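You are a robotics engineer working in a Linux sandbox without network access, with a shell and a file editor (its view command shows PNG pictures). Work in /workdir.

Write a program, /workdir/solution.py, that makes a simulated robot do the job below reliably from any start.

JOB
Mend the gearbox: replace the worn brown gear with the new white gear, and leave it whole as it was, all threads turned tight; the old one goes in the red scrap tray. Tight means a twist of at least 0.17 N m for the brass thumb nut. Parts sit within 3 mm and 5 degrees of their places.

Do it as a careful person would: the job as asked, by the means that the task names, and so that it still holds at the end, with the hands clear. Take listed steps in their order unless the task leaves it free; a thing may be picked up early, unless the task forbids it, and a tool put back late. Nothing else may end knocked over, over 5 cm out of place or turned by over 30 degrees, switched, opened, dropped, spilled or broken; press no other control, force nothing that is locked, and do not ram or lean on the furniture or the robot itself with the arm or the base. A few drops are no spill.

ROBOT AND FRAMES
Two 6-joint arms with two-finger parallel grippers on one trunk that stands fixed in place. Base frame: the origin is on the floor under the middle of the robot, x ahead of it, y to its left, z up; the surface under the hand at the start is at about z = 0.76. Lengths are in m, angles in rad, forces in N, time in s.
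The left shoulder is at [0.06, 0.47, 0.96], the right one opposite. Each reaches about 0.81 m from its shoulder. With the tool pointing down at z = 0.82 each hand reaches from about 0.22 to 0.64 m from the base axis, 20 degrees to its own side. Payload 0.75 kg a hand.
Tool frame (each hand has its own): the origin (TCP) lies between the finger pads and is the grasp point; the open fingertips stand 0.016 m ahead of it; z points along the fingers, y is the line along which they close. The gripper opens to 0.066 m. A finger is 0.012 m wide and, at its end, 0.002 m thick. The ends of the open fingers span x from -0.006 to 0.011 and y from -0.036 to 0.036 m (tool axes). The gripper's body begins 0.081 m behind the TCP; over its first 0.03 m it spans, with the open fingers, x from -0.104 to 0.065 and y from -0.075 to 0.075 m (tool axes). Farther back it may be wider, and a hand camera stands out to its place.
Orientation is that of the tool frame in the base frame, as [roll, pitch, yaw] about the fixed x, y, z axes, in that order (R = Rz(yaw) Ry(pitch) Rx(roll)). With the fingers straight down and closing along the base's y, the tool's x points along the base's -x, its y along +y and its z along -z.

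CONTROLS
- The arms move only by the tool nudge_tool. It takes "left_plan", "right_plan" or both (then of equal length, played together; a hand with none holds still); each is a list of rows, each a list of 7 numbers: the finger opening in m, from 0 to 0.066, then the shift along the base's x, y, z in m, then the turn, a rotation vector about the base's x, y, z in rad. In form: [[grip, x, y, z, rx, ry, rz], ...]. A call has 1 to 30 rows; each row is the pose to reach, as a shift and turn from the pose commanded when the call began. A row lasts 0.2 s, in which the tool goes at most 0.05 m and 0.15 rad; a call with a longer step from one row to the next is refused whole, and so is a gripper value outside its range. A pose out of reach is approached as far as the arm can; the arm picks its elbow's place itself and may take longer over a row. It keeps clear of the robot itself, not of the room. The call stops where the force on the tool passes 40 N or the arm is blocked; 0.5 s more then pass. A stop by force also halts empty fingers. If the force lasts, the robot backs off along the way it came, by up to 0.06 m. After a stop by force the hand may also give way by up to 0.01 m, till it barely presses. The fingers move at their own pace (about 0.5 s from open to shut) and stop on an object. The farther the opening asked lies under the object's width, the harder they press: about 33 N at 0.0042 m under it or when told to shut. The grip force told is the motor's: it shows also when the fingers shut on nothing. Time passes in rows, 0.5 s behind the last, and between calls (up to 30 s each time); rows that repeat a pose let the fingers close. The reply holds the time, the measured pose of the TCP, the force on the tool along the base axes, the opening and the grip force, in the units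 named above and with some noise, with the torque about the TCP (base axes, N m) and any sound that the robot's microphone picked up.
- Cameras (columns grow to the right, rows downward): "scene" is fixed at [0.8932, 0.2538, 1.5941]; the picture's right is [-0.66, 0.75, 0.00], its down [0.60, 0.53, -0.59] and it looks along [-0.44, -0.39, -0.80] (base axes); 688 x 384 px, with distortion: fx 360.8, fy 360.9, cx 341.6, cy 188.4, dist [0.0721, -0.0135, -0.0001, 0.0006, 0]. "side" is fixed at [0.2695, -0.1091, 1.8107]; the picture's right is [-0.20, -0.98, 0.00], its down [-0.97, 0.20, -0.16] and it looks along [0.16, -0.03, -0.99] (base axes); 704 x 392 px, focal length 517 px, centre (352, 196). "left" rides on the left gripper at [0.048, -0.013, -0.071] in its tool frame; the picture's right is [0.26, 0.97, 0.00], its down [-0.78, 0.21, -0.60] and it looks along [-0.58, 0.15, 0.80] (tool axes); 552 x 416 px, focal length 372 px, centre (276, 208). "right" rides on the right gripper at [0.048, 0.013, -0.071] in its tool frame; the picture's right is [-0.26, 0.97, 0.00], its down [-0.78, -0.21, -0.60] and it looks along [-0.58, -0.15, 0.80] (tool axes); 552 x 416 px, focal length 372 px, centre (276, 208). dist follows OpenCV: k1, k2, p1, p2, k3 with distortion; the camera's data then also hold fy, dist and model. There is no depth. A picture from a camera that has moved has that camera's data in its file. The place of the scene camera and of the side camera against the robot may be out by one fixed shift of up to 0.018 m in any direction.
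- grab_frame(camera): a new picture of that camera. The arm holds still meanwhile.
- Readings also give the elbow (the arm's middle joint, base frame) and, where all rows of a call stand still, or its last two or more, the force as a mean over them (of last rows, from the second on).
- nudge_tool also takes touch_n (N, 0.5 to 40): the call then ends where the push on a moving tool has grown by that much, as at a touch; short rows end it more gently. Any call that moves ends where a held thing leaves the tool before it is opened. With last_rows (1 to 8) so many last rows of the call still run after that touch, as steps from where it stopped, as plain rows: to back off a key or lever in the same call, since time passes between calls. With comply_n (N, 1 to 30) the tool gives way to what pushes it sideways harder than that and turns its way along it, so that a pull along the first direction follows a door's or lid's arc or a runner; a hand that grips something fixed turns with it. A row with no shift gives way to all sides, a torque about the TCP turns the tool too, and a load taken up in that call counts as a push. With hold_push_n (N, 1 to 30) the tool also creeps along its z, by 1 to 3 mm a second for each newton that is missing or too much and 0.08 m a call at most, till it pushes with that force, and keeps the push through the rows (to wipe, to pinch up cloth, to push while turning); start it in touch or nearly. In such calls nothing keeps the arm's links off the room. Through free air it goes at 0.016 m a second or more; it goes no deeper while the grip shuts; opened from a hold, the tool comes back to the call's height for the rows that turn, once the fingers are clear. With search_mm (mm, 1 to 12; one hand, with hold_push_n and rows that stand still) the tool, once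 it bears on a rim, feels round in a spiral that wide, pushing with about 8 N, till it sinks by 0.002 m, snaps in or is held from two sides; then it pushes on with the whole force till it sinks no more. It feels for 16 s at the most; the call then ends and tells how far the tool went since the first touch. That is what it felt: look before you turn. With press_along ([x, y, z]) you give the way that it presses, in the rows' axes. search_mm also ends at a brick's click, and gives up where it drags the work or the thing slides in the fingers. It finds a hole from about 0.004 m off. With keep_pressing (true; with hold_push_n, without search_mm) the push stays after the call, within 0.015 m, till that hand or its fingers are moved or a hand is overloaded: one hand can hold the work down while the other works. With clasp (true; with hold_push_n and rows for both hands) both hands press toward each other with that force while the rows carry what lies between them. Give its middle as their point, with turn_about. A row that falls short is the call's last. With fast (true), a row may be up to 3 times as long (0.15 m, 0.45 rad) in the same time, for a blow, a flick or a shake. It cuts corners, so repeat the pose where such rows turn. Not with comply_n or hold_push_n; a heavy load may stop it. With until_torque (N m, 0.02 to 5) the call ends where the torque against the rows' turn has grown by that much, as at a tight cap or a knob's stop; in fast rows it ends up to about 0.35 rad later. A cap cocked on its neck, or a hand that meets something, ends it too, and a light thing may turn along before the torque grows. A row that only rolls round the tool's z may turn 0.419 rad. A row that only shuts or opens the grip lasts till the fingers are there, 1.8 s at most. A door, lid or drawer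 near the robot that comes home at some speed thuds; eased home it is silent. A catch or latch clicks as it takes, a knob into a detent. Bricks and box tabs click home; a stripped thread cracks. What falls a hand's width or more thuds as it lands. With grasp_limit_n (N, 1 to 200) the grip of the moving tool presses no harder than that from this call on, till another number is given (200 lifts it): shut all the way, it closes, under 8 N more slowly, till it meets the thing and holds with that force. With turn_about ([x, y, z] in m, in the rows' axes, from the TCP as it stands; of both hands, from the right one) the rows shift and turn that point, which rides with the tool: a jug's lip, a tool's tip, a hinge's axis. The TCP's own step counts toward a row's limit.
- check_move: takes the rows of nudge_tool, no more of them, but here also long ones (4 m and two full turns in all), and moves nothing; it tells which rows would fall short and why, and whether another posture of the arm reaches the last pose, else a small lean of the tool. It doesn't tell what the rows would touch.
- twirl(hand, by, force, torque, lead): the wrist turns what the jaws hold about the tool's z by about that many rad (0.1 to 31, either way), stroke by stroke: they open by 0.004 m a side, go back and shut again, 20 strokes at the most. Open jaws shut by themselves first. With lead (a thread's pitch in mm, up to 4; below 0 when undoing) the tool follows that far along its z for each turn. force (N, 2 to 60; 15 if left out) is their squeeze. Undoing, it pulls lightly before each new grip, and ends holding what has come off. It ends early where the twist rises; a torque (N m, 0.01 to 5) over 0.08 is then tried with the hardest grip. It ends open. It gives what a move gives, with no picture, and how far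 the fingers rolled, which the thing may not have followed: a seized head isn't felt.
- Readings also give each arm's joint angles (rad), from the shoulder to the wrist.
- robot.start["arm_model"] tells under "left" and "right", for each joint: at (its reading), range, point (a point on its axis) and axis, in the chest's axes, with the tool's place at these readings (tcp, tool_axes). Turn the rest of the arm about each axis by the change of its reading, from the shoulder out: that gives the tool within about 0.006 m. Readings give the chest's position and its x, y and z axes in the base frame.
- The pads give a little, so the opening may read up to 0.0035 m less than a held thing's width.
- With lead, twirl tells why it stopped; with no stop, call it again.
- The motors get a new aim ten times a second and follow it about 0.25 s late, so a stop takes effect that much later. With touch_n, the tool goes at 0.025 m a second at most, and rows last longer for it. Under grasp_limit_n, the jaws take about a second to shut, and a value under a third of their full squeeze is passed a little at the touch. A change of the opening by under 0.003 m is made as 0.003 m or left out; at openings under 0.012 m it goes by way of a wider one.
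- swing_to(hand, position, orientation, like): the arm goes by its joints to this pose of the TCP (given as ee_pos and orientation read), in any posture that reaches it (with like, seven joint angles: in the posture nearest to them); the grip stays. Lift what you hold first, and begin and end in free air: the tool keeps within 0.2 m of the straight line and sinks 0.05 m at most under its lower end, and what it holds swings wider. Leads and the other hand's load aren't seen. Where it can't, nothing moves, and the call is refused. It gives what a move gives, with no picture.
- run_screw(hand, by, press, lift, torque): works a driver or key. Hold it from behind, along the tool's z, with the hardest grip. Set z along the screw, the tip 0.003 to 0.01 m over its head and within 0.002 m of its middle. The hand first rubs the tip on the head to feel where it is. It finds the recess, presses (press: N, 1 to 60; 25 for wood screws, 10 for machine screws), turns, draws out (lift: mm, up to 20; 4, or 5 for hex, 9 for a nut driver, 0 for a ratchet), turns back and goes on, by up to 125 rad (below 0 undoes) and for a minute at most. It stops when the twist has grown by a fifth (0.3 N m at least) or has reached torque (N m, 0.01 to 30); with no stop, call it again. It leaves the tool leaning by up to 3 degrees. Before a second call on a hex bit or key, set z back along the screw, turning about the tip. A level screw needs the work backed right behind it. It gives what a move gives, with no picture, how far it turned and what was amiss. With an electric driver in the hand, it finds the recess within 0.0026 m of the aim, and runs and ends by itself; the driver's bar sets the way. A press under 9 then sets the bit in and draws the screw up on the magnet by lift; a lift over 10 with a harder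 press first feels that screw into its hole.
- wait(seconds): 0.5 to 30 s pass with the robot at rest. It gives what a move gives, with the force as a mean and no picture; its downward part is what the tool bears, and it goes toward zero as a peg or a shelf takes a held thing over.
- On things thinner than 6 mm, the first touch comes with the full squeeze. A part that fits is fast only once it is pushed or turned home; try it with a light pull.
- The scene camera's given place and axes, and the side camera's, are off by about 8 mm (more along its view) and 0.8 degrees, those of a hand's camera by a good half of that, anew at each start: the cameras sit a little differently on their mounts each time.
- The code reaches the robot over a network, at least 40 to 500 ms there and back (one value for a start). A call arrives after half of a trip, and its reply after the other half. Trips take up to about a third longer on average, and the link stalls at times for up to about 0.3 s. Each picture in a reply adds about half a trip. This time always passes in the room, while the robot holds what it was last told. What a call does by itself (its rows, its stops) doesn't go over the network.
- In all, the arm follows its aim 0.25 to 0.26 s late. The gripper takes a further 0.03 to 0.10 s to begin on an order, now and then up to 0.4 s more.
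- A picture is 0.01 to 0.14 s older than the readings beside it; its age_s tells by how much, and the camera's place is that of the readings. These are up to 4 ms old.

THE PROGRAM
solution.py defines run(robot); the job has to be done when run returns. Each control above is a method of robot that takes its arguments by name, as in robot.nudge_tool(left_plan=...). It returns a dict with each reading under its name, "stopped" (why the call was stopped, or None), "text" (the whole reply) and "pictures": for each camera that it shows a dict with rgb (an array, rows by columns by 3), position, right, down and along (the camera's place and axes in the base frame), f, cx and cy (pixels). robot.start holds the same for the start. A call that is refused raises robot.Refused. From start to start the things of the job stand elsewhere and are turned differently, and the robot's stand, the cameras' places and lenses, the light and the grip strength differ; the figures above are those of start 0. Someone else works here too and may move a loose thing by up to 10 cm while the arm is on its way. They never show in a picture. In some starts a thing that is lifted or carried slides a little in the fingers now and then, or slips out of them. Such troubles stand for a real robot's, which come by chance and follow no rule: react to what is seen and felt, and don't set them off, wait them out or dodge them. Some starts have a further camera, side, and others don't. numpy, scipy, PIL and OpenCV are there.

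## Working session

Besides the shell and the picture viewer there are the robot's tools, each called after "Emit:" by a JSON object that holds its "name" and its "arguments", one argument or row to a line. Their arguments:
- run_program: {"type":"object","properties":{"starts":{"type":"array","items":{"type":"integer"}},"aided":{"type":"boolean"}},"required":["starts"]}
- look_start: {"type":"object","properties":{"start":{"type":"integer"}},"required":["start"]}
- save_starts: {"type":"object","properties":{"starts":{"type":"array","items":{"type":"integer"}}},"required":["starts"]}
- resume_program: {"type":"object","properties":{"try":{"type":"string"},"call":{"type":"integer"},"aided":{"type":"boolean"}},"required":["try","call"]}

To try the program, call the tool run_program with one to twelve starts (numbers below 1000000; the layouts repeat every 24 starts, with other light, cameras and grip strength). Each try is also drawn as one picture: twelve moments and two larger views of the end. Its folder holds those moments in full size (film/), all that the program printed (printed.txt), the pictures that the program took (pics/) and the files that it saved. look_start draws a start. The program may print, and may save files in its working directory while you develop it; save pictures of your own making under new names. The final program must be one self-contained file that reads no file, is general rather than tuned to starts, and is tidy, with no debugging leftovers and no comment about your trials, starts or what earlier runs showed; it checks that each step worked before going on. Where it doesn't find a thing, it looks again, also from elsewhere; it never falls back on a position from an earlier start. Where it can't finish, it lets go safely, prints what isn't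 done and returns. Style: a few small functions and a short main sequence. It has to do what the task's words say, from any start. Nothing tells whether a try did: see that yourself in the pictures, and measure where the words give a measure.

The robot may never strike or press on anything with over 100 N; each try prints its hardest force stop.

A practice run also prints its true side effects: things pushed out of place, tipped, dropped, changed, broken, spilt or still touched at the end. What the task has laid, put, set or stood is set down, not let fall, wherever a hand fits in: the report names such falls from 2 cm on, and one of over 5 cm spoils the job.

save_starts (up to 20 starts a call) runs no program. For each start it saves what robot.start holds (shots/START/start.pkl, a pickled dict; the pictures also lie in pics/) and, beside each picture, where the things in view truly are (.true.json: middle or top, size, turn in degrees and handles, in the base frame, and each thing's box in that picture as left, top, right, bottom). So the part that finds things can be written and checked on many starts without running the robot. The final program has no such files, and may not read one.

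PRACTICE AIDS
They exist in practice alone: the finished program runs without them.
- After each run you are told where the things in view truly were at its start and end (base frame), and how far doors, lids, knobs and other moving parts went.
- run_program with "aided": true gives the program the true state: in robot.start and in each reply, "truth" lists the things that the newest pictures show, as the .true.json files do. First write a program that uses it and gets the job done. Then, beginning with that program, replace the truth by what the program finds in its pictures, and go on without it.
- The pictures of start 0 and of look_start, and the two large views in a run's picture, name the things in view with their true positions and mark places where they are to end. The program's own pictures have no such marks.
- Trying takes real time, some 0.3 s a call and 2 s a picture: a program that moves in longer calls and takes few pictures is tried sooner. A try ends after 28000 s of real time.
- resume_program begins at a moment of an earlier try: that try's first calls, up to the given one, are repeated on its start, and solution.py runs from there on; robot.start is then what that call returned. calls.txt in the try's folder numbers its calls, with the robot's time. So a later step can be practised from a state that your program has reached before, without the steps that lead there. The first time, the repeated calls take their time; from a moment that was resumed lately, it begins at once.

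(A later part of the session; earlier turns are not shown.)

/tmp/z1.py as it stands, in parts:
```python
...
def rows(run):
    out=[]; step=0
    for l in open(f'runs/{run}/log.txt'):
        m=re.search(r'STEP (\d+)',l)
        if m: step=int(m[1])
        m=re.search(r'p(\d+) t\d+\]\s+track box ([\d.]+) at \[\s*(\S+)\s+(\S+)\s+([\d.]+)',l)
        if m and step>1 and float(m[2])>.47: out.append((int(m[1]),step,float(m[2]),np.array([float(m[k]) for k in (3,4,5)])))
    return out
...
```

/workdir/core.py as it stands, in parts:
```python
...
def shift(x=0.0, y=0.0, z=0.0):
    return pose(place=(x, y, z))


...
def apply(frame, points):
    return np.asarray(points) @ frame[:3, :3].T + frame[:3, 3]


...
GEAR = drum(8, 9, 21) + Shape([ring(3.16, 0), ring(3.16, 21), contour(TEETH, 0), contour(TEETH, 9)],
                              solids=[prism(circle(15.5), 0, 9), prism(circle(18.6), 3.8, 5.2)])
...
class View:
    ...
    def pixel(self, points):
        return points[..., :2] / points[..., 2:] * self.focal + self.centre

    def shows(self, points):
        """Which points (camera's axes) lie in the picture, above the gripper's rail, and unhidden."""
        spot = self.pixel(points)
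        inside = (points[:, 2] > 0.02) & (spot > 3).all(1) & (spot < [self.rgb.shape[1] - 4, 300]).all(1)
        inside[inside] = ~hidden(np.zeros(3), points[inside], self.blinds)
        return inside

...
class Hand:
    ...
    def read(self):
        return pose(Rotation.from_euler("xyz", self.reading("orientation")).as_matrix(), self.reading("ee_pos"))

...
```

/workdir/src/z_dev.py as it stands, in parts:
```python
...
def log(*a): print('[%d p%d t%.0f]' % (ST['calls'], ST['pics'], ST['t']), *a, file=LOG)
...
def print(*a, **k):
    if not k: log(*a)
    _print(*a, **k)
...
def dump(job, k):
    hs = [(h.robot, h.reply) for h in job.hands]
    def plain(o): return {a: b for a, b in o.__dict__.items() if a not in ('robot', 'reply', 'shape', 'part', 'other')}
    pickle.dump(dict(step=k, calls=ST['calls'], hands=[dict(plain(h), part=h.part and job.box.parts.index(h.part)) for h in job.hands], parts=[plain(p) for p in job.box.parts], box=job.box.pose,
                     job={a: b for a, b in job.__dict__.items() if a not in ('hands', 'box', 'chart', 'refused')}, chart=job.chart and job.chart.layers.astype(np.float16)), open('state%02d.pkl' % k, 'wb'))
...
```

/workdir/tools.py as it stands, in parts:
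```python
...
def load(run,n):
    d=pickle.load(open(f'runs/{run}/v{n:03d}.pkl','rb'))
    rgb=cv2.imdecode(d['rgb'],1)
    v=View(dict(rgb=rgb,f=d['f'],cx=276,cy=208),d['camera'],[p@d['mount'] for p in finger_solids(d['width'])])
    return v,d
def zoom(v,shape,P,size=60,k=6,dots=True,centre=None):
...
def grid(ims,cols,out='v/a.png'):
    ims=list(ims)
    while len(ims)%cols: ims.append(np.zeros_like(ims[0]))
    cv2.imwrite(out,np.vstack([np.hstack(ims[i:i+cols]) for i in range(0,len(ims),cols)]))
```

Emit:
{"name": "run_program", "arguments": {
  "starts": [72,73,74,75,76,77,78,79,90,92,93,95],
  "aided": true
}}

```text
start 72: the program ran to its end; ended at 3502 s after 1078 calls; force stops 0; side effects: none; picture: runs/036_start72/film.png
truly, at the start (base frame, m): motor on its service plate middle [0.541, -0.184, 0.818], turned -80.0 degrees; new white gear middle [0.459, 0.012, 0.777], turned -117.0 degrees; gearbox cover middle [0.515, -0.123, 0.831], turned -80.0 degrees; brass thumb nut middle [0.507, -0.077, 0.855], turned -80.0 degrees; brass thumb nut middle [0.523, -0.168, 0.855], turned -80.0 degrees; pull knob middle [0.516, -0.13, 0.877], turned -80.0 degrees; red scrap tray top [0.367, -0.267, 0.764], turned -76.0 degrees; red scrap tray middle [0.367, -0.267, 0.774], turned -76.0 degrees; service board middle [0.463, 0.136, 0.768], turned -73.0 degrees
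truly, at the end (base frame, m): motor on its service plate middle [0.539, -0.184, 0.818], turned -79.0 degrees; new white gear middle [0.502, -0.434, 0.777], turned -135.0 degrees; gearbox cover middle [0.409, -0.507, 0.775], turned 180.0 degrees; brass thumb nut middle [0.578, -0.443, 0.769], turned 111.0 degrees; brass thumb nut middle [0.431, -0.388, 0.769], turned 151.0 degrees; pull knob middle [0.36, -0.098, 0.773], turned -136.0 degrees; red scrap tray middle [0.365, -0.268, 0.774], turned -75.0 degrees; new white capacitor middle [0.581, 0.637, 0.769], turned -70.0 degrees; test block lid middle [0.622, 0.4, 0.79], turned to -0.0 degrees (shut 0.0, open 100.0); quick-connect test block middle [0.63, 0.4, 0.781], turned -90.0 degrees; meter test key middle [0.608, 0.75, 0.798], slid to -0.0 (shut 0.0, open 0.002)
truly, parts that move: test block lid turns from 0 (shut) to 100 (open) degrees: -0 at the start, -0 to -0 on the way, -0 at the end; meter test key slides from 0 (shut) to 2 (open) mm: -0 at the start, -0 to -0 on the way, -0 at the end; upper loop-side guard clip turns from 0 (shut) to 80 (open) degrees: 80 at the start, 80 to 80 on the way, 80 at the end; fan head turns from 0 (shut) to 35 (open) degrees: 0.1 at the start, 0.1 to 0.1 on the way, 0.1 at the end; lower loop-side guard clip turns from 0 (shut) to 80 (open) degrees: 80 at the start, 80 to 80 on the way, 80 at the end; fan rotor turns from 0 (shut) to 360 (open) degrees: -0.1 at the start, -0.1 to -0.1 on the way, -0.1 at the end; meter needle turns from 0 (shut) to 90 (open) degrees: 0 at the start, 0 to 0 on the way, 0 at the end
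DROP new gear step 8 at [ 523. -198.  942.] G [76. -8. 99.]
Setback: the new gear slipped out of the fingers
Setback: the new gear can't be found
Setback: the new gear can't be found
Setback: the new gear can't be found
Setback: the new gear can't be found
Setback: the new gear can't be found
Setback: the new gear can't be found
Setback: the new gear can't be found
FAILED in step 8 Unfinished("the new gear can't be found")

start 73: the program ran to its end; ended at 1711 s after 758 calls; force stops 0; side effects: none; picture: runs/036_start73/film.png
truly, at the start (base frame, m): motor on its service plate middle [0.493, 0.029, 0.818], turned -79.0 degrees; new white gear middle [0.473, 0.279, 0.779], turned 102.0 degrees; gearbox cover middle [0.466, 0.09, 0.831], turned -79.0 degrees; brass thumb nut middle [0.457, 0.135, 0.855], turned -79.0 degrees; brass thumb nut middle [0.475, 0.045, 0.855], turned -79.0 degrees; pull knob middle [0.467, 0.082, 0.877], turned -79.0 degrees; red scrap tray top [0.323, -0.037, 0.764], turned -82.0 degrees; red scrap tray middle [0.323, -0.037, 0.774], turned -82.0 degrees; service board middle [0.412, 0.361, 0.768], turned -71.0 degrees
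truly, at the end (base frame, m): motor on its service plate middle [0.489, 0.031, 0.818], turned -77.0 degrees; new white gear middle [0.462, 0.083, 0.818], turned 42.0 degrees; gearbox cover middle [0.46, 0.091, 0.831], turned -77.0 degrees; brass thumb nut middle [0.45, 0.136, 0.855], turned 129.0 degrees; brass thumb nut middle [0.471, 0.046, 0.855], turned 120.0 degrees; pull knob middle [0.462, 0.083, 0.877], turned -77.0 degrees; worn brown gear middle [0.327, -0.037, 0.774], turned -55.0 degrees; red scrap tray top [0.323, -0.037, 0.764], turned -82.0 degrees; service board middle [0.412, 0.361, 0.768], turned -71.0 degrees; test block lid middle [0.572, 0.65, 0.79], turned to -0.0 degrees (shut 0.0, open 100.0); quick-connect test block middle [0.58, 0.65, 0.781], turned -90.0 degrees
truly, parts that move: test block lid turns from 0 (shut) to 100 (open) degrees: -0 at the start, -0 to -0 on the way, -0 at the end; upper loop-side guard clip turns from 0 (shut) to 80 (open) degrees: 80 at the start, 80 to 80 on the way, 80 at the end; fan head turns from 0 (shut) to 35 (open) degrees: 0.1 at the start, 0.1 to 0.1 on the way, 0.1 at the end; lower loop-side guard clip turns from 0 (shut) to 80 (open) degrees: 80 at the start, 80 to 80 on the way, 80 at the end; fan rotor turns from 0 (shut) to 360 (open) degrees: -0.1 at the start, -0.1 to -0.1 on the way, -0.1 at the end
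DROP collar step 9 at [371. 106. 939.] G [-30. -89.  97.]
Setback: the collar slipped out of the fingers
DROP cover step 10 at [407. 393. 941.] G [-302.    9.   99.]
Setback: the cover slipped out of the fingers
DONE real 2559

start 74: the program ran to its end; ended at 1689 s after 913 calls; force stops 0; side effects: none; picture: runs/036_start74/film.png
truly, at the start (base frame, m): motor on its service plate middle [0.488, -0.214, 0.818], turned -102.0 degrees; new white gear middle [0.37, 0.162, 0.779], turned 35.0 degrees; gearbox cover middle [0.487, -0.147, 0.831], turned -102.0 degrees; brass thumb nut middle [0.496, -0.102, 0.855], turned -102.0 degrees; brass thumb nut middle [0.477, -0.192, 0.855], turned -102.0 degrees; pull knob middle [0.485, -0.155, 0.877], turned -102.0 degrees; red scrap tray top [0.324, -0.223, 0.764], turned -98.0 degrees; service board middle [0.408, 0.227, 0.768], turned -84.0 degrees; red scrap tray middle [0.324, -0.223, 0.774], turned -98.0 degrees
truly, at the end (base frame, m): motor on its service plate middle [0.488, -0.214, 0.818], turned -102.0 degrees; new white gear middle [0.484, -0.155, 0.818], turned 47.0 degrees; clutch collar middle [0.484, -0.155, 0.835], turned -102.0 degrees; gearbox cover middle [0.372, -0.352, 0.781], turned -159.0 degrees; brass thumb nut middle [0.51, -0.471, 0.769], turned 101.0 degrees; brass thumb nut middle [0.344, -0.103, 0.769], turned 162.0 degrees; pull knob middle [0.415, -0.516, 0.773], turned -166.0 degrees; worn brown gear middle [0.325, -0.221, 0.774], turned -144.0 degrees; red scrap tray top [0.324, -0.223, 0.764], turned -98.0 degrees; test block lid middle [0.572, 0.45, 0.79], turned to -0.0 degrees (shut 0.0, open 100.0); new white capacitor middle [0.531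, 0.687, 0.769], turned -70.0 degrees; quick-connect test block middle [0.58, 0.45, 0.781], turned -90.0 degrees; red scrap tray middle [0.324, -0.223, 0.774], turned -98.0 degrees; service board middle [0.408, 0.227, 0.768], turned -84.0 degrees; new black capacitor middle [0.603, 0.719, 0.769], turned -20.0 degrees; meter test key middle [0.558, 0.8, 0.798], slid to -0.0 (shut 0.0, open 0.002)
truly, parts that move: test block lid turns from 0 (shut) to 100 (open) degrees: -0 at the start, -0 to -0 on the way, -0 at the end; meter test key slides from 0 (shut) to 2 (open) mm: -0 at the start, -0 to -0 on the way, -0 at the end; upper loop-side guard clip turns from 0 (shut) to 80 (open) degrees: 80 at the start, 80 to 80 on the way, 80 at the end; fan head turns from 0 (shut) to 35 (open) degrees: 0.1 at the start, 0.1 to 0.1 on the way, 0.1 at the end; meter needle turns from 0 (shut) to 90 (open) degrees: 0 at the start, 0 to 0 on the way, 0 at the end; fan rotor turns from 0 (shut) to 360 (open) degrees: -0.1 at the start, -0.1 to -0.1 on the way, -0.1 at the end
Setback: the cover is not where it was
DROP cover step 10 at [ 399. -410.  937.] G [276. -38.  94.]
Setback: the cover slipped out of the fingers
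Setback: the cover can't be found
Setback: the cover can't be found
Setback: the cover can't be found
Setback: the cover can't be found
Setback: the cover can't be found
Setback: the cover can't be found
FAILED in step 10 Unfinished("the cover can't be found")

start 75: the program ran to its end; ended at 1853 s after 1008 calls; force stops 0; side effects: none; picture: runs/036_start75/film.png
truly, at the start (base frame, m): motor on its service plate middle [0.499, -0.122, 0.818], turned -85.0 degrees; new white gear middle [0.412, 0.195, 0.779], turned 16.0 degrees; gearbox cover middle [0.479, -0.059, 0.831], turned -85.0 degrees; brass thumb nut middle [0.474, -0.013, 0.855], turned -85.0 degrees; brass thumb nut middle [0.483, -0.105, 0.855], turned -85.0 degrees; pull knob middle [0.479, -0.067, 0.877], turned -85.0 degrees; red scrap tray top [0.32, -0.096, 0.764], turned -86.0 degrees; red scrap tray middle [0.32, -0.096, 0.774], turned -86.0 degrees; service board middle [0.449, 0.286, 0.768], turned -90.0 degrees; leaflet middle [0.727, 0.242, 0.893], turned -101.0 degrees
truly, at the end (base frame, m): motor on its service plate middle [0.499, -0.122, 0.818], turned -85.0 degrees; new white gear middle [0.479, -0.067, 0.818], turned 24.0 degrees; clutch collar middle [0.479, -0.067, 0.835], turned -111.0 degrees; gearbox cover middle [0.409, -0.136, 0.775], turned -85.0 degrees; brass thumb nut middle [0.345, -0.212, 0.769], turned 121.0 degrees; brass thumb nut middle [0.387, -0.332, 0.769], turned 156.0 degrees; pull knob middle [0.462, -0.376, 0.773], turned -167.0 degrees; worn brown gear middle [0.321, -0.097, 0.774], turned -131.0 degrees; red scrap tray top [0.318, -0.095, 0.764], turned -86.0 degrees; test block lid middle [0.573, 0.55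, 0.79], turned to -0.0 degrees (shut 0.0, open 100.0); service board middle [0.449, 0.286, 0.768], turned -90.0 degrees; quick-connect test block middle [0.58, 0.55, 0.781], turned -90.0 degrees; new white capacitor middle [0.531, 0.787, 0.769], turned -70.0 degrees
truly, parts that move: test block lid turns from 0 (shut) to 100 (open) degrees: -0 at the start, -0 to -0 on the way, -0 at the end; upper loop-side guard clip turns from 0 (shut) to 80 (open) degrees: 80 at the start, 80 to 80 on the way, 80 at the end; fan head turns from 0 (shut) to 35 (open) degrees: 0.1 at the start, 0.1 to 0.1 on the way, 0.1 at the end; fan rotor turns from 0 (shut) to 360 (open) degrees: -0.1 at the start, -0.1 to -0.1 on the way, -0.1 at the end; meter test key slides from 0 (shut) to 2 (open) mm: -0 at the start, -0 to -0 on the way, -0 at the end; fan tilt joint turns from 0 (shut) to 25 (open) degrees: -0 at the start, -0 to -0 on the way, -0 at the end
DROP cover step 10 at [ 449. -155.  935.] G [ 99. -29.  93.]
Setback: the cover slipped out of the fingers
Setback: the cover can't be found
Setback: the cover can't be found
Setback: the cover can't be found
Setback: the cover can't be found
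Setback: the cover can't be found
Setback: the cover can't be found
Setback: the cover can't be found
FAILED in step 10 Unfinished("the cover can't be found")

start 76: the program ran to its end; ended at 1489 s after 786 calls; force stops 0; side effects: none; picture: runs/036_start76/film.png
truly, at the start (base frame, m): motor on its service plate middle [0.479, 0.089, 0.818], turned -87.0 degrees; new white gear middle [0.299, 0.371, 0.779], turned -127.0 degrees; gearbox cover middle [0.46, 0.153, 0.831], turned -87.0 degrees; brass thumb nut middle [0.457, 0.199, 0.855], turned -87.0 degrees; brass thumb nut middle [0.463, 0.107, 0.855], turned -87.0 degrees; pull knob middle [0.46, 0.145, 0.877], turned -87.0 degrees; red scrap tray top [0.326, 0.011, 0.764], turned -87.0 degrees; red scrap tray middle [0.326, 0.011, 0.774], turned -87.0 degrees; service board middle [0.402, 0.415, 0.768], turned -78.0 degrees
truly, at the end (base frame, m): motor on its service plate middle [0.478, 0.09, 0.818], turned -86.0 degrees; new white gear middle [0.46, 0.146, 0.818], turned 165.0 degrees; gearbox cover middle [0.458, 0.154, 0.831], turned -86.0 degrees; brass thumb nut middle [0.456, 0.2, 0.855], turned 157.0 degrees; brass thumb nut middle [0.462, 0.108, 0.855], turned 175.0 degrees; pull knob middle [0.459, 0.146, 0.877], turned -85.0 degrees; worn brown gear middle [0.33, 0.009, 0.774], turned -68.0 degrees; red scrap tray top [0.326, 0.01, 0.764], turned -87.0 degrees; service board middle [0.402, 0.415, 0.768], turned -78.0 degrees; test block lid middle [0.573, 0.65, 0.79], turned to -0.0 degrees (shut 0.0, open 100.0); quick-connect test block middle [0.58, 0.65, 0.781], turned -90.0 degrees
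truly, parts that move: test block lid turns from 0 (shut) to 100 (open) degrees: -0 at the start, -0 to -0 on the way, -0 at the end; fan head turns from 0 (shut) to 35 (open) degrees: 0.1 at the start, 0.1 to 0.1 on the way, 0.1 at the end
Setback: the collar is not where it was
DROP thumb nut step 12 at [461.  98. 942.] G [ 53.   1. 100.]
Setback: the thumb nut slipped out of the fingers
DROP knob step 13 at [309. 210. 934.] G [ -67. -145.   92.]
Setback: the knob slipped out of the fingers
DONE real 2392

start 77: the program ran to its end; ended at 1641 s after 842 calls; force stops 0; side effects: none; picture: runs/036_start77/film.png
truly, at the start (base frame, m): motor on its service plate middle [0.487, -0.136, 0.818], turned -100.0 degrees; new white gear middle [0.397, 0.061, 0.776], turned 118.0 degrees; gearbox cover middle [0.484, -0.069, 0.831], turned -100.0 degrees; brass thumb nut middle [0.492, -0.024, 0.855], turned -100.0 degrees; brass thumb nut middle [0.476, -0.114, 0.855], turned -100.0 degrees; pull knob middle [0.482, -0.077, 0.877], turned -100.0 degrees; red scrap tray top [0.309, -0.219, 0.764], turned -84.0 degrees; red scrap tray middle [0.309, -0.219, 0.774], turned -84.0 degrees; service board middle [0.422, 0.18, 0.768], turned -99.0 degrees; upper loop-side guard clip middle [0.783, -0.173, 1.06], turned to 80.0 degrees (shut 0.0, open 80.0)
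truly, at the end (base frame, m): motor on its service plate middle [0.487, -0.135, 0.818], turned -99.0 degrees; new white gear middle [0.481, -0.076, 0.818], turned 152.0 degrees; gearbox cover middle [0.483, -0.068, 0.831], turned -100.0 degrees; brass thumb nut middle [0.49, -0.023, 0.855], turned -116.0 degrees; brass thumb nut middle [0.475, -0.114, 0.855], turned -3.0 degrees; pull knob middle [0.481, -0.077, 0.877], turned -101.0 degrees; worn brown gear middle [0.309, -0.217, 0.774], turned -131.0 degrees; red scrap tray top [0.309, -0.219, 0.764], turned -84.0 degrees; quick-connect test block middle [0.58, 0.45, 0.781], turned -90.0 degrees; red scrap tray middle [0.309, -0.219, 0.774], turned -84.0 degrees; service board middle [0.422, 0.181, 0.768], turned -99.0 degrees
truly, parts that move: upper loop-side guard clip turns from 0 (shut) to 80 (open) degrees: 80 at the start, 80 to 80 on the way, 80 at the end; test block lid turns from 0 (shut) to 100 (open) degrees: -0 at the start, -0 to -0 on the way, -0 at the end; meter test key slides from 0 (shut) to 2 (open) mm: -0 at the start, -0 to -0 on the way, -0 at the end; fan head turns from 0 (shut) to 35 (open) degrees: 0.1 at the start, 0.1 to 0.1 on the way, 0.1 at the end; fan tilt joint turns from 0 (shut) to 25 (open) degrees: -0 at the start, -0 to -0 on the way, -0 at the end; lower loop-side guard clip turns from 0 (shut) to 80 (open) degrees: 80 at the start, 80 to 80 on the way, 80 at the end; fan rotor turns from 0 (shut) to 360 (open) degrees: -0.1 at the start, -0.1 to -0.1 on the way, -0.1 at the end
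DROP cover step 10 at [ 370. -447.  938.] G [388. -48.  95.]
Setback: the cover slipped out of the fingers
DROP thumb nut step 11 at [492. -24. 942.] G [-50.  -3.  98.]
Setback: the thumb nut slipped out of the fingers
DONE real 2683

start 78: the program ran to its end; ended at 1762 s after 964 calls; force stops 0; side effects: none; picture: runs/036_start78/film.png
truly, at the start (base frame, m): motor on its service plate middle [0.484, -0.091, 0.818], turned -81.0 degrees; new white gear middle [0.442, 0.189, 0.779], turned -130.0 degrees; gearbox cover middle [0.459, -0.029, 0.831], turned -81.0 degrees; brass thumb nut middle [0.451, 0.016, 0.855], turned -81.0 degrees; brass thumb nut middle [0.466, -0.075, 0.855], turned -81.0 degrees; pull knob middle [0.46, -0.037, 0.877], turned -81.0 degrees; red scrap tray top [0.313, -0.139, 0.764], turned -92.0 degrees; red scrap tray middle [0.313, -0.139, 0.774], turned -92.0 degrees; service board middle [0.427, 0.257, 0.768], turned -105.0 degrees
truly, at the end (base frame, m): motor on its service plate middle [0.481, -0.09, 0.818], turned -80.0 degrees; new white gear middle [0.456, -0.036, 0.818], turned -107.0 degrees; gearbox cover middle [0.455, -0.028, 0.831], turned -80.0 degrees; brass thumb nut middle [0.447, 0.017, 0.855], turned 75.0 degrees; brass thumb nut middle [0.463, -0.073, 0.855], turned 119.0 degrees; pull knob middle [0.457, -0.036, 0.877], turned -79.0 degrees; worn brown gear middle [0.315, -0.133, 0.774], turned -127.0 degrees; red scrap tray top [0.313, -0.139, 0.764], turned -92.0 degrees; test block lid middle [0.573, 0.5, 0.79], turned to -0.0 degrees (shut 0.0, open 100.0); service board middle [0.427, 0.257, 0.768], turned -105.0 degrees
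truly, parts that move: test block lid turns from 0 (shut) to 100 (open) degrees: -0 at the start, -0 to -0 on the way, -0 at the end; upper loop-side guard clip turns from 0 (shut) to 80 (open) degrees: 80 at the start, 80 to 80 on the way, 80 at the end; fan head turns from 0 (shut) to 35 (open) degrees: 0.1 at the start, 0.1 to 0.1 on the way, 0.1 at the end; fan tilt joint turns from 0 (shut) to 25 (open) degrees: -0 at the start, -0 to -0 on the way, -0 at the end; lower loop-side guard clip turns from 0 (shut) to 80 (open) degrees: 80 at the start, 80 to 80 on the way, 80 at the end; fan rotor turns from 0 (shut) to 360 (open) degrees: -0.1 at the start, -0.1 to -0.1 on the way, -0.1 at the end
DROP new gear step 8 at [327. -19. 872.] G [ -34. -134.   28.]
Setback: the new gear slipped out of the fingers
Setback: the collar slipped out of the fingers
Setback: the collar doesn't go home
Setback: the thumb nut slipped out of the fingers
DROP thumb nut step 11 at [ 463. -181.  939.] G [150. -27.  95.]
Setback: the thumb nut slipped out of the fingers
DONE real 2973

start 79: the program ran to its end; ended at 1367 s after 755 calls; force stops 0; side effects: none; picture: runs/036_start79/film.png
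truly, at the start (base frame, m): motor on its service plate middle [0.503, 0.08, 0.818], turned -93.0 degrees; new white gear middle [0.388, 0.429, 0.779], turned 147.0 degrees; gearbox cover middle [0.491, 0.145, 0.831], turned -93.0 degrees; brass thumb nut middle [0.494, 0.191, 0.855], turned -93.0 degrees; brass thumb nut middle [0.489, 0.1, 0.855], turned -93.0 degrees; pull knob middle [0.491, 0.137, 0.877], turned -93.0 degrees; red scrap tray top [0.308, 0.101, 0.764], turned -85.0 degrees; red scrap tray middle [0.308, 0.101, 0.774], turned -85.0 degrees; service board middle [0.412, 0.468, 0.768], turned -91.0 degrees
truly, at the end (base frame, m): motor on its service plate middle [0.501, 0.081, 0.818], turned -92.0 degrees; new white gear middle [0.489, 0.139, 0.818], turned 52.0 degrees; gearbox cover middle [0.489, 0.147, 0.831], turned -93.0 degrees; brass thumb nut middle [0.491, 0.192, 0.855], turned 147.0 degrees; brass thumb nut middle [0.487, 0.1, 0.855], turned 145.0 degrees; pull knob middle [0.489, 0.138, 0.877], turned -90.0 degrees; worn brown gear middle [0.31, 0.1, 0.774], turned -57.0 degrees; red scrap tray top [0.308, 0.101, 0.764], turned -85.0 degrees; service board middle [0.412, 0.468, 0.768], turned -91.0 degrees
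truly, parts that move: test block lid turns from 0 (shut) to 100 (open) degrees: -0 at the start, -0 to -0 on the way, -0 at the end; upper loop-side guard clip turns from 0 (shut) to 80 (open) degrees: 80 at the start, 80 to 80 on the way, 80 at the end; fan head turns from 0 (shut) to 35 (open) degrees: 0.1 at the start, 0.1 to 0.1 on the way, 0.1 at the end; lower loop-side guard clip turns from 0 (shut) to 80 (open) degrees: 80 at the start, 80 to 80 on the way, 80 at the end; fan rotor turns from 0 (shut) to 360 (open) degrees: -0.1 at the start, -0.1 to -0.1 on the way, -0.1 at the end
Setback: the cover slipped out of the fingers
Setback: something is in the cover's way
DROP collar step 9 at [505. 159. 931.] G [ 8.  4. 88.]
Setback: the collar slipped out of the fingers
DROP cover step 10 at [316. 671. 930.] G [-498. -197.   87.]
Setback: the cover slipped out of the fingers
DONE real 2256

start 90: the program ran to its end; ended at 1336 s after 672 calls; force stops 1, the hardest at 44 N; side effects: none; picture: runs/036_start90/film.png
truly, at the start (base frame, m): motor on its service plate middle [0.532, -0.154, 0.818], turned -88.0 degrees; new white gear middle [0.408, 0.127, 0.779], turned 137.0 degrees; gearbox cover middle [0.515, -0.089, 0.831], turned -88.0 degrees; brass thumb nut middle [0.513, -0.043, 0.855], turned -88.0 degrees; brass thumb nut middle [0.517, -0.135, 0.855], turned -88.0 degrees; pull knob middle [0.515, -0.097, 0.877], turned -88.0 degrees; red scrap tray top [0.371, -0.191, 0.764], turned -83.0 degrees; service board middle [0.473, 0.222, 0.768], turned -98.0 degrees; red scrap tray middle [0.371, -0.191, 0.774], turned -83.0 degrees; leaflet middle [0.745, 0.078, 0.893], turned -85.0 degrees
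truly, at the end (base frame, m): motor on its service plate middle [0.531, -0.153, 0.818], turned -87.0 degrees; new white gear middle [0.513, -0.097, 0.818], turned 163.0 degrees; gearbox cover middle [0.513, -0.088, 0.831], turned -87.0 degrees; brass thumb nut middle [0.511, -0.043, 0.855], turned -22.0 degrees; brass thumb nut middle [0.498, -0.172, 0.779], turned 175.0 degrees; pull knob middle [0.48, -0.403, 0.773], turned -165.0 degrees; worn brown gear middle [0.371, -0.19, 0.774], turned -135.0 degrees; red scrap tray top [0.371, -0.191, 0.764], turned -83.0 degrees; test block lid middle [0.623, 0.45, 0.79], turned to -0.0 degrees (shut 0.0, open 100.0); new white capacitor middle [0.581, 0.687, 0.769], turned -70.0 degrees; quick-connect test block middle [0.63, 0.45, 0.781], turned -90.0 degrees; red scrap tray middle [0.371, -0.191, 0.774], turned -83.0 degrees; service board middle [0.473, 0.222, 0.768], turned -98.0 degrees
truly, parts that move: test block lid turns from 0 (shut) to 100 (open) degrees: -0 at the start, -0 to -0 on the way, -0 at the end; upper loop-side guard clip turns from 0 (shut) to 80 (open) degrees: 80 at the start, 80 to 80 on the way, 80 at the end; fan head turns from 0 (shut) to 35 (open) degrees: 0.1 at the start, 0.1 to 0.1 on the way, 0.1 at the end; fan rotor turns from 0 (shut) to 360 (open) degrees: -0.1 at the start, -0.1 to -0.1 on the way, -0.1 at the end
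DROP thumb nut step 12 at [ 522. -132.  937.] G [51.  2. 94.]
Setback: the thumb nut slipped out of the fingers
Setback: the right hand ran into something
Setback: the fingers can't get at the thumb nut
Setback: the thumb nut is not where it was
Setback: the fingers can't get at the thumb nut
Setback: the fingers can't get at the thumb nut
Setback: the fingers can't get at the thumb nut
Setback: the fingers can't get at the thumb nut
FAILED in step 12 Unfinished("the fingers can't get at the thumb nut")

start 92: the program ran to its end; ended at 1687 s after 882 calls; force stops 0; side effects: none; picture: runs/036_start92/film.png
truly, at the start (base frame, m): motor on its service plate middle [0.483, -0.132, 0.818], turned -98.0 degrees; new white gear middle [0.48, 0.12, 0.779], turned 40.0 degrees; gearbox cover middle [0.477, -0.065, 0.831], turned -98.0 degrees; brass thumb nut middle [0.483, -0.02, 0.855], turned -98.0 degrees; brass thumb nut middle [0.47, -0.111, 0.855], turned -98.0 degrees; pull knob middle [0.476, -0.073, 0.877], turned -98.0 degrees; red scrap tray top [0.318, -0.195, 0.764], turned -82.0 degrees; red scrap tray middle [0.318, -0.195, 0.774], turned -82.0 degrees; service board middle [0.444, 0.22, 0.768], turned -93.0 degrees; upper loop-side guard clip middle [0.783, -0.174, 1.06], turned to 80.0 degrees (shut 0.0, open 80.0)
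truly, at the end (base frame, m): motor on its service plate middle [0.482, -0.131, 0.818], turned -98.0 degrees; new white gear middle [0.474, -0.073, 0.818], turned 24.0 degrees; gearbox cover middle [0.476, -0.064, 0.831], turned -98.0 degrees; brass thumb nut middle [0.482, -0.019, 0.855], turned 128.0 degrees; brass thumb nut middle [0.469, -0.11, 0.855], turned 115.0 degrees; pull knob middle [0.474, -0.073, 0.877], turned -99.0 degrees; red scrap tray top [0.318, -0.195, 0.764], turned -82.0 degrees; test block lid middle [0.573, 0.45, 0.79], turned to -0.0 degrees (shut 0.0, open 100.0); quick-connect test block middle [0.58, 0.45, 0.781], turned -90.0 degrees; red scrap tray middle [0.318, -0.195, 0.774], turned -82.0 degrees; service board middle [0.444, 0.22, 0.768], turned -93.0 degrees
truly, parts that move: upper loop-side guard clip turns from 0 (shut) to 80 (open) degrees: 80 at the start, 80 to 80 on the way, 80 at the end; test block lid turns from 0 (shut) to 100 (open) degrees: -0 at the start, -0 to -0 on the way, -0 at the end; meter test key slides from 0 (shut) to 2 (open) mm: -0 at the start, -0 to -0 on the way, -0 at the end; fan head turns from 0 (shut) to 35 (open) degrees: 0.1 at the start, 0.1 to 0.1 on the way, 0.1 at the end; lower loop-side guard clip turns from 0 (shut) to 80 (open) degrees: 80 at the start, 80 to 80 on the way, 80 at the end; fan tilt joint turns from 0 (shut) to 25 (open) degrees: -0 at the start, -0 to -0 on the way, -0 at the end
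DROP new gear step 8 at [325. -20. 874.] G [ -26. -151.   32.]
Setback: the new gear slipped out of the fingers
DROP collar step 9 at [ 337. -409.  898.] G [357. -87.  57.]
Setback: the collar slipped out of the fingers
DONE real 2845

start 93: the program ran to its end; ended at 2127 s after 1090 calls; force stops 0; side effects: none; picture: runs/036_start93/film.png
truly, at the start (base frame, m): motor on its service plate middle [0.49, -0.12, 0.818], turned -84.0 degrees; new white gear middle [0.35, 0.236, 0.779], turned 67.0 degrees; gearbox cover middle [0.469, -0.056, 0.831], turned -84.0 degrees; brass thumb nut middle [0.464, -0.011, 0.855], turned -84.0 degrees; brass thumb nut middle [0.474, -0.102, 0.855], turned -84.0 degrees; pull knob middle [0.47, -0.064, 0.877], turned -84.0 degrees; red scrap tray top [0.321, -0.131, 0.764], turned -92.0 degrees; service board middle [0.413, 0.231, 0.768], turned -101.0 degrees; red scrap tray middle [0.321, -0.131, 0.774], turned -92.0 degrees; taped splice middle [0.714, -0.307, 0.765], turned -90.0 degrees; red motor lead middle [0.755, -0.197, 0.832]; yellow swing lead middle [0.797, -0.327, 0.773]; leaflet middle [0.701, 0.259, 0.893], turned -88.0 degrees; fan head middle [0.82, -0.204, 0.861], turned to 0.1 degrees (shut 0.0, open 35.0); upper loop-side guard clip middle [0.783, -0.073, 1.06], turned to 80.0 degrees (shut 0.0, open 80.0)
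truly, at the end (base frame, m): motor on its service plate middle [0.49, -0.12, 0.818], turned -84.0 degrees; new white gear middle [0.468, -0.065, 0.818], turned 110.0 degrees; clutch collar middle [0.468, -0.065, 0.835], turned 98.0 degrees; gearbox cover middle [0.399, -0.205, 0.775], turned -96.0 degrees; brass thumb nut middle [0.525, -0.373, 0.769], turned 33.0 degrees; brass thumb nut middle [0.346, -0.269, 0.769], turned 168.0 degrees; pull knob middle [0.429, -0.364, 0.773], turned -166.0 degrees; worn brown gear middle [0.318, -0.125, 0.774], turned -131.0 degrees; red scrap tray top [0.316, -0.125, 0.764], turned -92.0 degrees; test block lid middle [0.572, 0.55, 0.79], turned to -0.0 degrees (shut 0.0, open 100.0); quick-connect test block middle [0.58, 0.55, 0.781], turned -90.0 degrees; service board middle [0.413, 0.231, 0.768], turned -101.0 degrees; new white capacitor middle [0.531, 0.787, 0.769], turned -70.0 degrees
truly, parts that move: fan head turns from 0 (shut) to 35 (open) degrees: 0.1 at the start, 0.1 to 0.1 on the way, 0.1 at the end; upper loop-side guard clip turns from 0 (shut) to 80 (open) degrees: 80 at the start, 80 to 80 on the way, 80 at the end; test block lid turns from 0 (shut) to 100 (open) degrees: -0 at the start, -0 to -0 on the way, -0 at the end; fan rotor turns from 0 (shut) to 360 (open) degrees: -0.1 at the start, -0.1 to -0.1 on the way, -0.1 at the end; fan tilt joint turns from 0 (shut) to 25 (open) degrees: -0 at the start, -0 to -0 on the way, -0 at the end; meter test key slides from 0 (shut) to 2 (open) mm: -0 at the start, -0 to -0 on the way, -0 at the end; pliers handle turns from 0 (shut) to 32 (open) degrees: 0.1 at the start, 0.1 to 0.1 on the way, 0.1 at the end
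DROP new gear step 8 at [418. -44. 946.] G [-19. -47. 104.]
Setback: the new gear slipped out of the fingers
Setback: the collar is not where it was
DROP collar step 9 at [ 394. -157.  934.] G [ 90. -83.  93.]
Setback: the collar slipped out of the fingers
Setback: the cover slipped out of the fingers
Setback: the cover can't be found
Setback: the cover can't be found
Setback: the cover can't be found
Setback: the cover can't be found
Setback: the cover can't be found
Setback: the cover can't be found
Setback: the fingers missed the cover
FAILED in step 10 Unfinished('the fingers missed the cover')

start 95: the program ran to its end; ended at 3313 s after 935 calls; force stops 0; side effects: worn gear is still touched; worn gear was dropped, not set down; picture: runs/036_start95/film.png
truly, at the start (base frame, m): motor on its service plate middle [0.484, -0.131, 0.818], turned -98.0 degrees; new white gear middle [0.295, 0.192, 0.776], turned -70.0 degrees; gearbox cover middle [0.479, -0.065, 0.831], turned -98.0 degrees; brass thumb nut middle [0.485, -0.019, 0.855], turned -98.0 degrees; brass thumb nut middle [0.472, -0.11, 0.855], turned -98.0 degrees; pull knob middle [0.477, -0.073, 0.877], turned -98.0 degrees; red scrap tray top [0.319, -0.143, 0.764], turned -89.0 degrees; red scrap tray middle [0.319, -0.143, 0.774], turned -89.0 degrees; service board middle [0.431, 0.201, 0.768], turned -86.0 degrees
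truly, at the end (base frame, m): motor on its service plate middle [0.484, -0.131, 0.818], turned -98.0 degrees; new white gear middle [0.322, -0.026, 0.77], turned -51.0 degrees; clutch collar middle [0.355, -0.422, 0.766], turned -166.0 degrees; gearbox cover middle [0.465, -0.5, 0.775], turned 179.0 degrees; brass thumb nut middle [0.428, -0.381, 0.769], turned 89.0 degrees; brass thumb nut middle [0.348, -0.34, 0.769], turned 127.0 degrees; pull knob middle [0.538, -0.383, 0.773], turned -166.0 degrees; red scrap tray top [0.319, -0.143, 0.764], turned -89.0 degrees; test block lid middle [0.573, 0.5, 0.79], turned to -0.0 degrees (shut 0.0, open 100.0); quick-connect test block middle [0.58, 0.5, 0.781], turned -90.0 degrees; new white capacitor middle [0.531, 0.737, 0.769], turned -70.0 degrees; service board middle [0.432, 0.201, 0.768], turned -86.0 degrees
truly, parts that move: test block lid turns from 0 (shut) to 100 (open) degrees: -0 at the start, -0 to -0 on the way, -0 at the end; fan head turns from 0 (shut) to 35 (open) degrees: 0.1 at the start, 0.1 to 0.1 on the way, 0.1 at the end; fan tilt joint turns from 0 (shut) to 25 (open) degrees: -0 at the start, -0 to -0 on the way, -0 at the end; lower loop-side guard clip turns from 0 (shut) to 80 (open) degrees: 80 at the start, 80 to 80 on the way, 80 at the end; fan rotor turns from 0 (shut) to 360 (open) degrees: -0.1 at the start, -0.1 to -0.1 on the way, -0.1 at the end; meter test key slides from 0 (shut) to 2 (open) mm: -0 at the start, -0 to -0 on the way, -0 at the end; meter needle turns from 0 (shut) to 90 (open) degrees: 0 at the start, 0 to 0 on the way, 0 at the end
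DROP worn gear step 7 at [416. -95. 945.] G [ 38. -57. 103.]
Setback: the worn gear slipped out of the fingers
Setback: the worn gear can't be found
Setback: the worn gear can't be found
Setback: the worn gear can't be found
Setback: the worn gear can't be found
Setback: the worn gear can't be found
Setback: the worn gear can't be found
Setback: the worn gear can't be found
FAILED in step 7 Unfinished("the worn gear can't be found")
```

```bash
cd /workdir; cat > /tmp/seen.py <<'E'
import sys; sys.path.insert(0,'/workdir')
from tools import *
import glob,re
run,name=sys.argv[1:3]; first=int(sys.argv[3]); n=int(sys.argv[4]) if len(sys.argv)>4 else 6
L=open(f'runs/{run}/log.txt').read()
fs=sorted(glob.glob(f'runs/{run}/v*.pkl')); last=None
for f in fs[::-1]:
    t=[x for x in pickle.load(open(f,'rb'))['truth'] or [] if name in x['name']]
    if t: last=t[-1]; break
print({k:v for k,v in last.items() if k!='box'})
c=np.array(last['centre']); rows=[]
for k in range(first,len(fs)+1):
    v,d=load(run,k); p=apply(inv(v.camera),c[None]); u=v.pixel(p)[0]
    if v.shows(p)[0]:
        m=re.findall(r'p%d t\d+\] +spot (.*)'%k,L); rows.append((k,u,norm(p),m,v))
for k,u,dist,m,v in rows[:14]: print(k,u.round(),'%.2f'%dist,m)
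ims=[]
for k,u,dist,m,v in sorted(rows,key=lambda r:r[2])[:n]:
    im=zoom(v,GEAR,shift(*c),100,2,dots=False,centre=(0,0,0)); cv2.putText(im,'%s p%d'%(run[9:],k),(5,20),0,.6,(0,255,255),2); ims.append(im)
if ims: pickle.dump(ims,open(f'/tmp/seen_{run}.pkl','wb'))
E
for a in "036_start72 new" "036_start74 cover" "036_start75 cover" "036_start93 cover" "036_start95 worn"; do set -- $a; p=$(grep "slipped out" runs/$1/log.txt | tail -1 | sed 's/.* p\([0-9]*\) t.*/\1/'); echo "== $1 from p$p"; python /tmp/seen.py $1 $2 $((p+1)) 2 | cut -c1-200 | head -9; done; python - <<'E'
import sys,glob; sys.path.insert(0,'/workdir')
from tools import *
grid(sum((pickle.load(open(f,'rb')) for f in sorted(glob.glob('/tmp/seen_036*'))),[]),4)
E
```

```text
== 036_start72 from p95
{'name': 'new white capacitor', 'centre': [0.581, 0.637, 0.769], 'size': [0.045, 0.02, 0.018], 'yaw': -70.0, 'tilt': 0, 'foot_top_z': [0.76, 0.778]}
139 [304. 298.] 0.39 ['new gear 0.28 at [556.3 626.1 759.9] tilt 28.3']
143 [276. 190.] 0.29 ['new gear 0.25 at [560.6 629.9 772.2] tilt 2.7']
184 [238. 288.] 0.37 ['new gear 0.27 at [554.9 627.4 769.6] tilt 18.5']
188 [210. 155.] 0.28 ['new gear 0.24 at [677.5 745.1 774.1] tilt 21.9']
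222 [343. 213.] 0.31 ['new gear 0.27 at [560.5 625.6 768.5] tilt 23.0']
225 [171. 265.] 0.36 ['new gear 0.26 at [550.9 627.  768.9] tilt 4.3']
261 [322. 295.] 0.39 ['new gear 0.27 at [559.7 630.5 765.5] tilt 18.6']
268 [285. 193.] 0.29 ['new gear 0.26 at [558.7 629.5 774.8] tilt 21.4']
== 036_start74 from p116
{'name': 'gearbox cover', 'centre': [0.372, -0.352, 0.781], 'size': [0.115, 0.056, 0.03], 'yaw': -159.0, 'tilt': 174, 'foot_top_z': [0.76, 0.802]}
119 [361.  68.] 0.26 []
122 [228. 136.] 0.27 ['cover 0.02 at [ 439.3 -161.2  847.7] tilt 63.2']
123 [347. 206.] 0.30 ['cover 0.19 at [ 317.9 -337.3  822.8] tilt 7.7']
140 [174. 172.] 0.29 []
143 [328.  59.] 0.25 []
155 [360.  65.] 0.26 []
158 [226. 142.] 0.27 []
159 [342. 202.] 0.30 ['cover 0.24 at [ 317.9 -337.5  822.6] tilt 3.5']
== 036_start75 from p114
{'name': 'gearbox cover', 'centre': [0.409, -0.136, 0.775], 'size': [0.115, 0.056, 0.03], 'yaw': -85.0, 'tilt': 180, 'foot_top_z': [0.76, 0.79]}
117 [331.  84.] 0.25 ['cover 0.27 at [427.6 -71.7 858.2] tilt 63.9']
121 [180.  78.] 0.26 ['cover 0.25 at [436.8 -64.4 831.5] tilt 40.7']
122 [246. 184.] 0.30 ['cover 0.14 at [420.  -68.5 846.7] tilt 54.3']
123 [402. 173.] 0.30 ['cover 0.02 at [429.7 -70.8 847.1] tilt 64.6']
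124 [479.  27.] 0.28 []
130 [ 62. 131.] 0.30 []
134 [254.  85.] 0.25 ['cover 0.33 at [428.2 -71.9 844.3] tilt 52.3']
137 [263. 256.] 0.33 []
== 036_start93 from p159
{'name': 'gearbox cover', 'centre': [0.399, -0.205, 0.775], 'size': [0.115, 0.056, 0.03], 'yaw': -96.0, 'tilt': 180, 'foot_top_z': [0.76, 0.79]}
162 [334.  11.] 0.24 ['cover 0.13 at [ 338.9 -140.8  821.7] tilt 16.1']
165 [182.  28.] 0.25 ['cover 0.38 at [435.3 -75.6 831.4] tilt 46.6']
166 [268. 151.] 0.28 ['cover 0.06 at [426.9 -74.2 844.4] tilt 63.9']
167 [416. 112.] 0.28 []
178 [166.  22.] 0.26 ['cover 0.32 at [434.1 -75.  833.2] tilt 46.8']
181 [213. 212.] 0.31 []
184 [382. 114.] 0.27 []
198 [337.  13.] 0.25 ['cover 0.15 at [ 399.  -147.1  826. ] tilt 16.0']
== 036_start95 from p96
{'name': 'worn brown gear', 'centre': [0.478, -0.073, 0.819], 'size': [0.035, 0.035, 0.021], 'yaw': -98.0, 'tilt': 0, 'foot_top_z': [0.808, 0.829]}
97 [264.  73.] 0.24 []
98 [259.  36.] 0.18 []
99 [262. 247.] 0.26 ['worn gear 0.25 at [501.3 -85.1 823.3] tilt 131.5']
100 [338. 114.] 0.22 ['worn gear 0.26 at [493. -33. 769.] tilt 18.6']
101 [168. 127.] 0.21 ['worn gear 0.16 at [536.5 -76.2 780.2] tilt 92.1']
103 [163. 297.] 0.33 ['worn gear 0.23 at [ 263.2 -106.6  768.4] tilt 87.7']
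105 [421. 221.] 0.27 ['worn gear 0.09 at [ 556.8 -203.8  770.7] tilt 127.7']
107 [188. 290.] 0.31 ['worn gear 0.22 at [498.2 -56.6 823.3] tilt 132.6']
```

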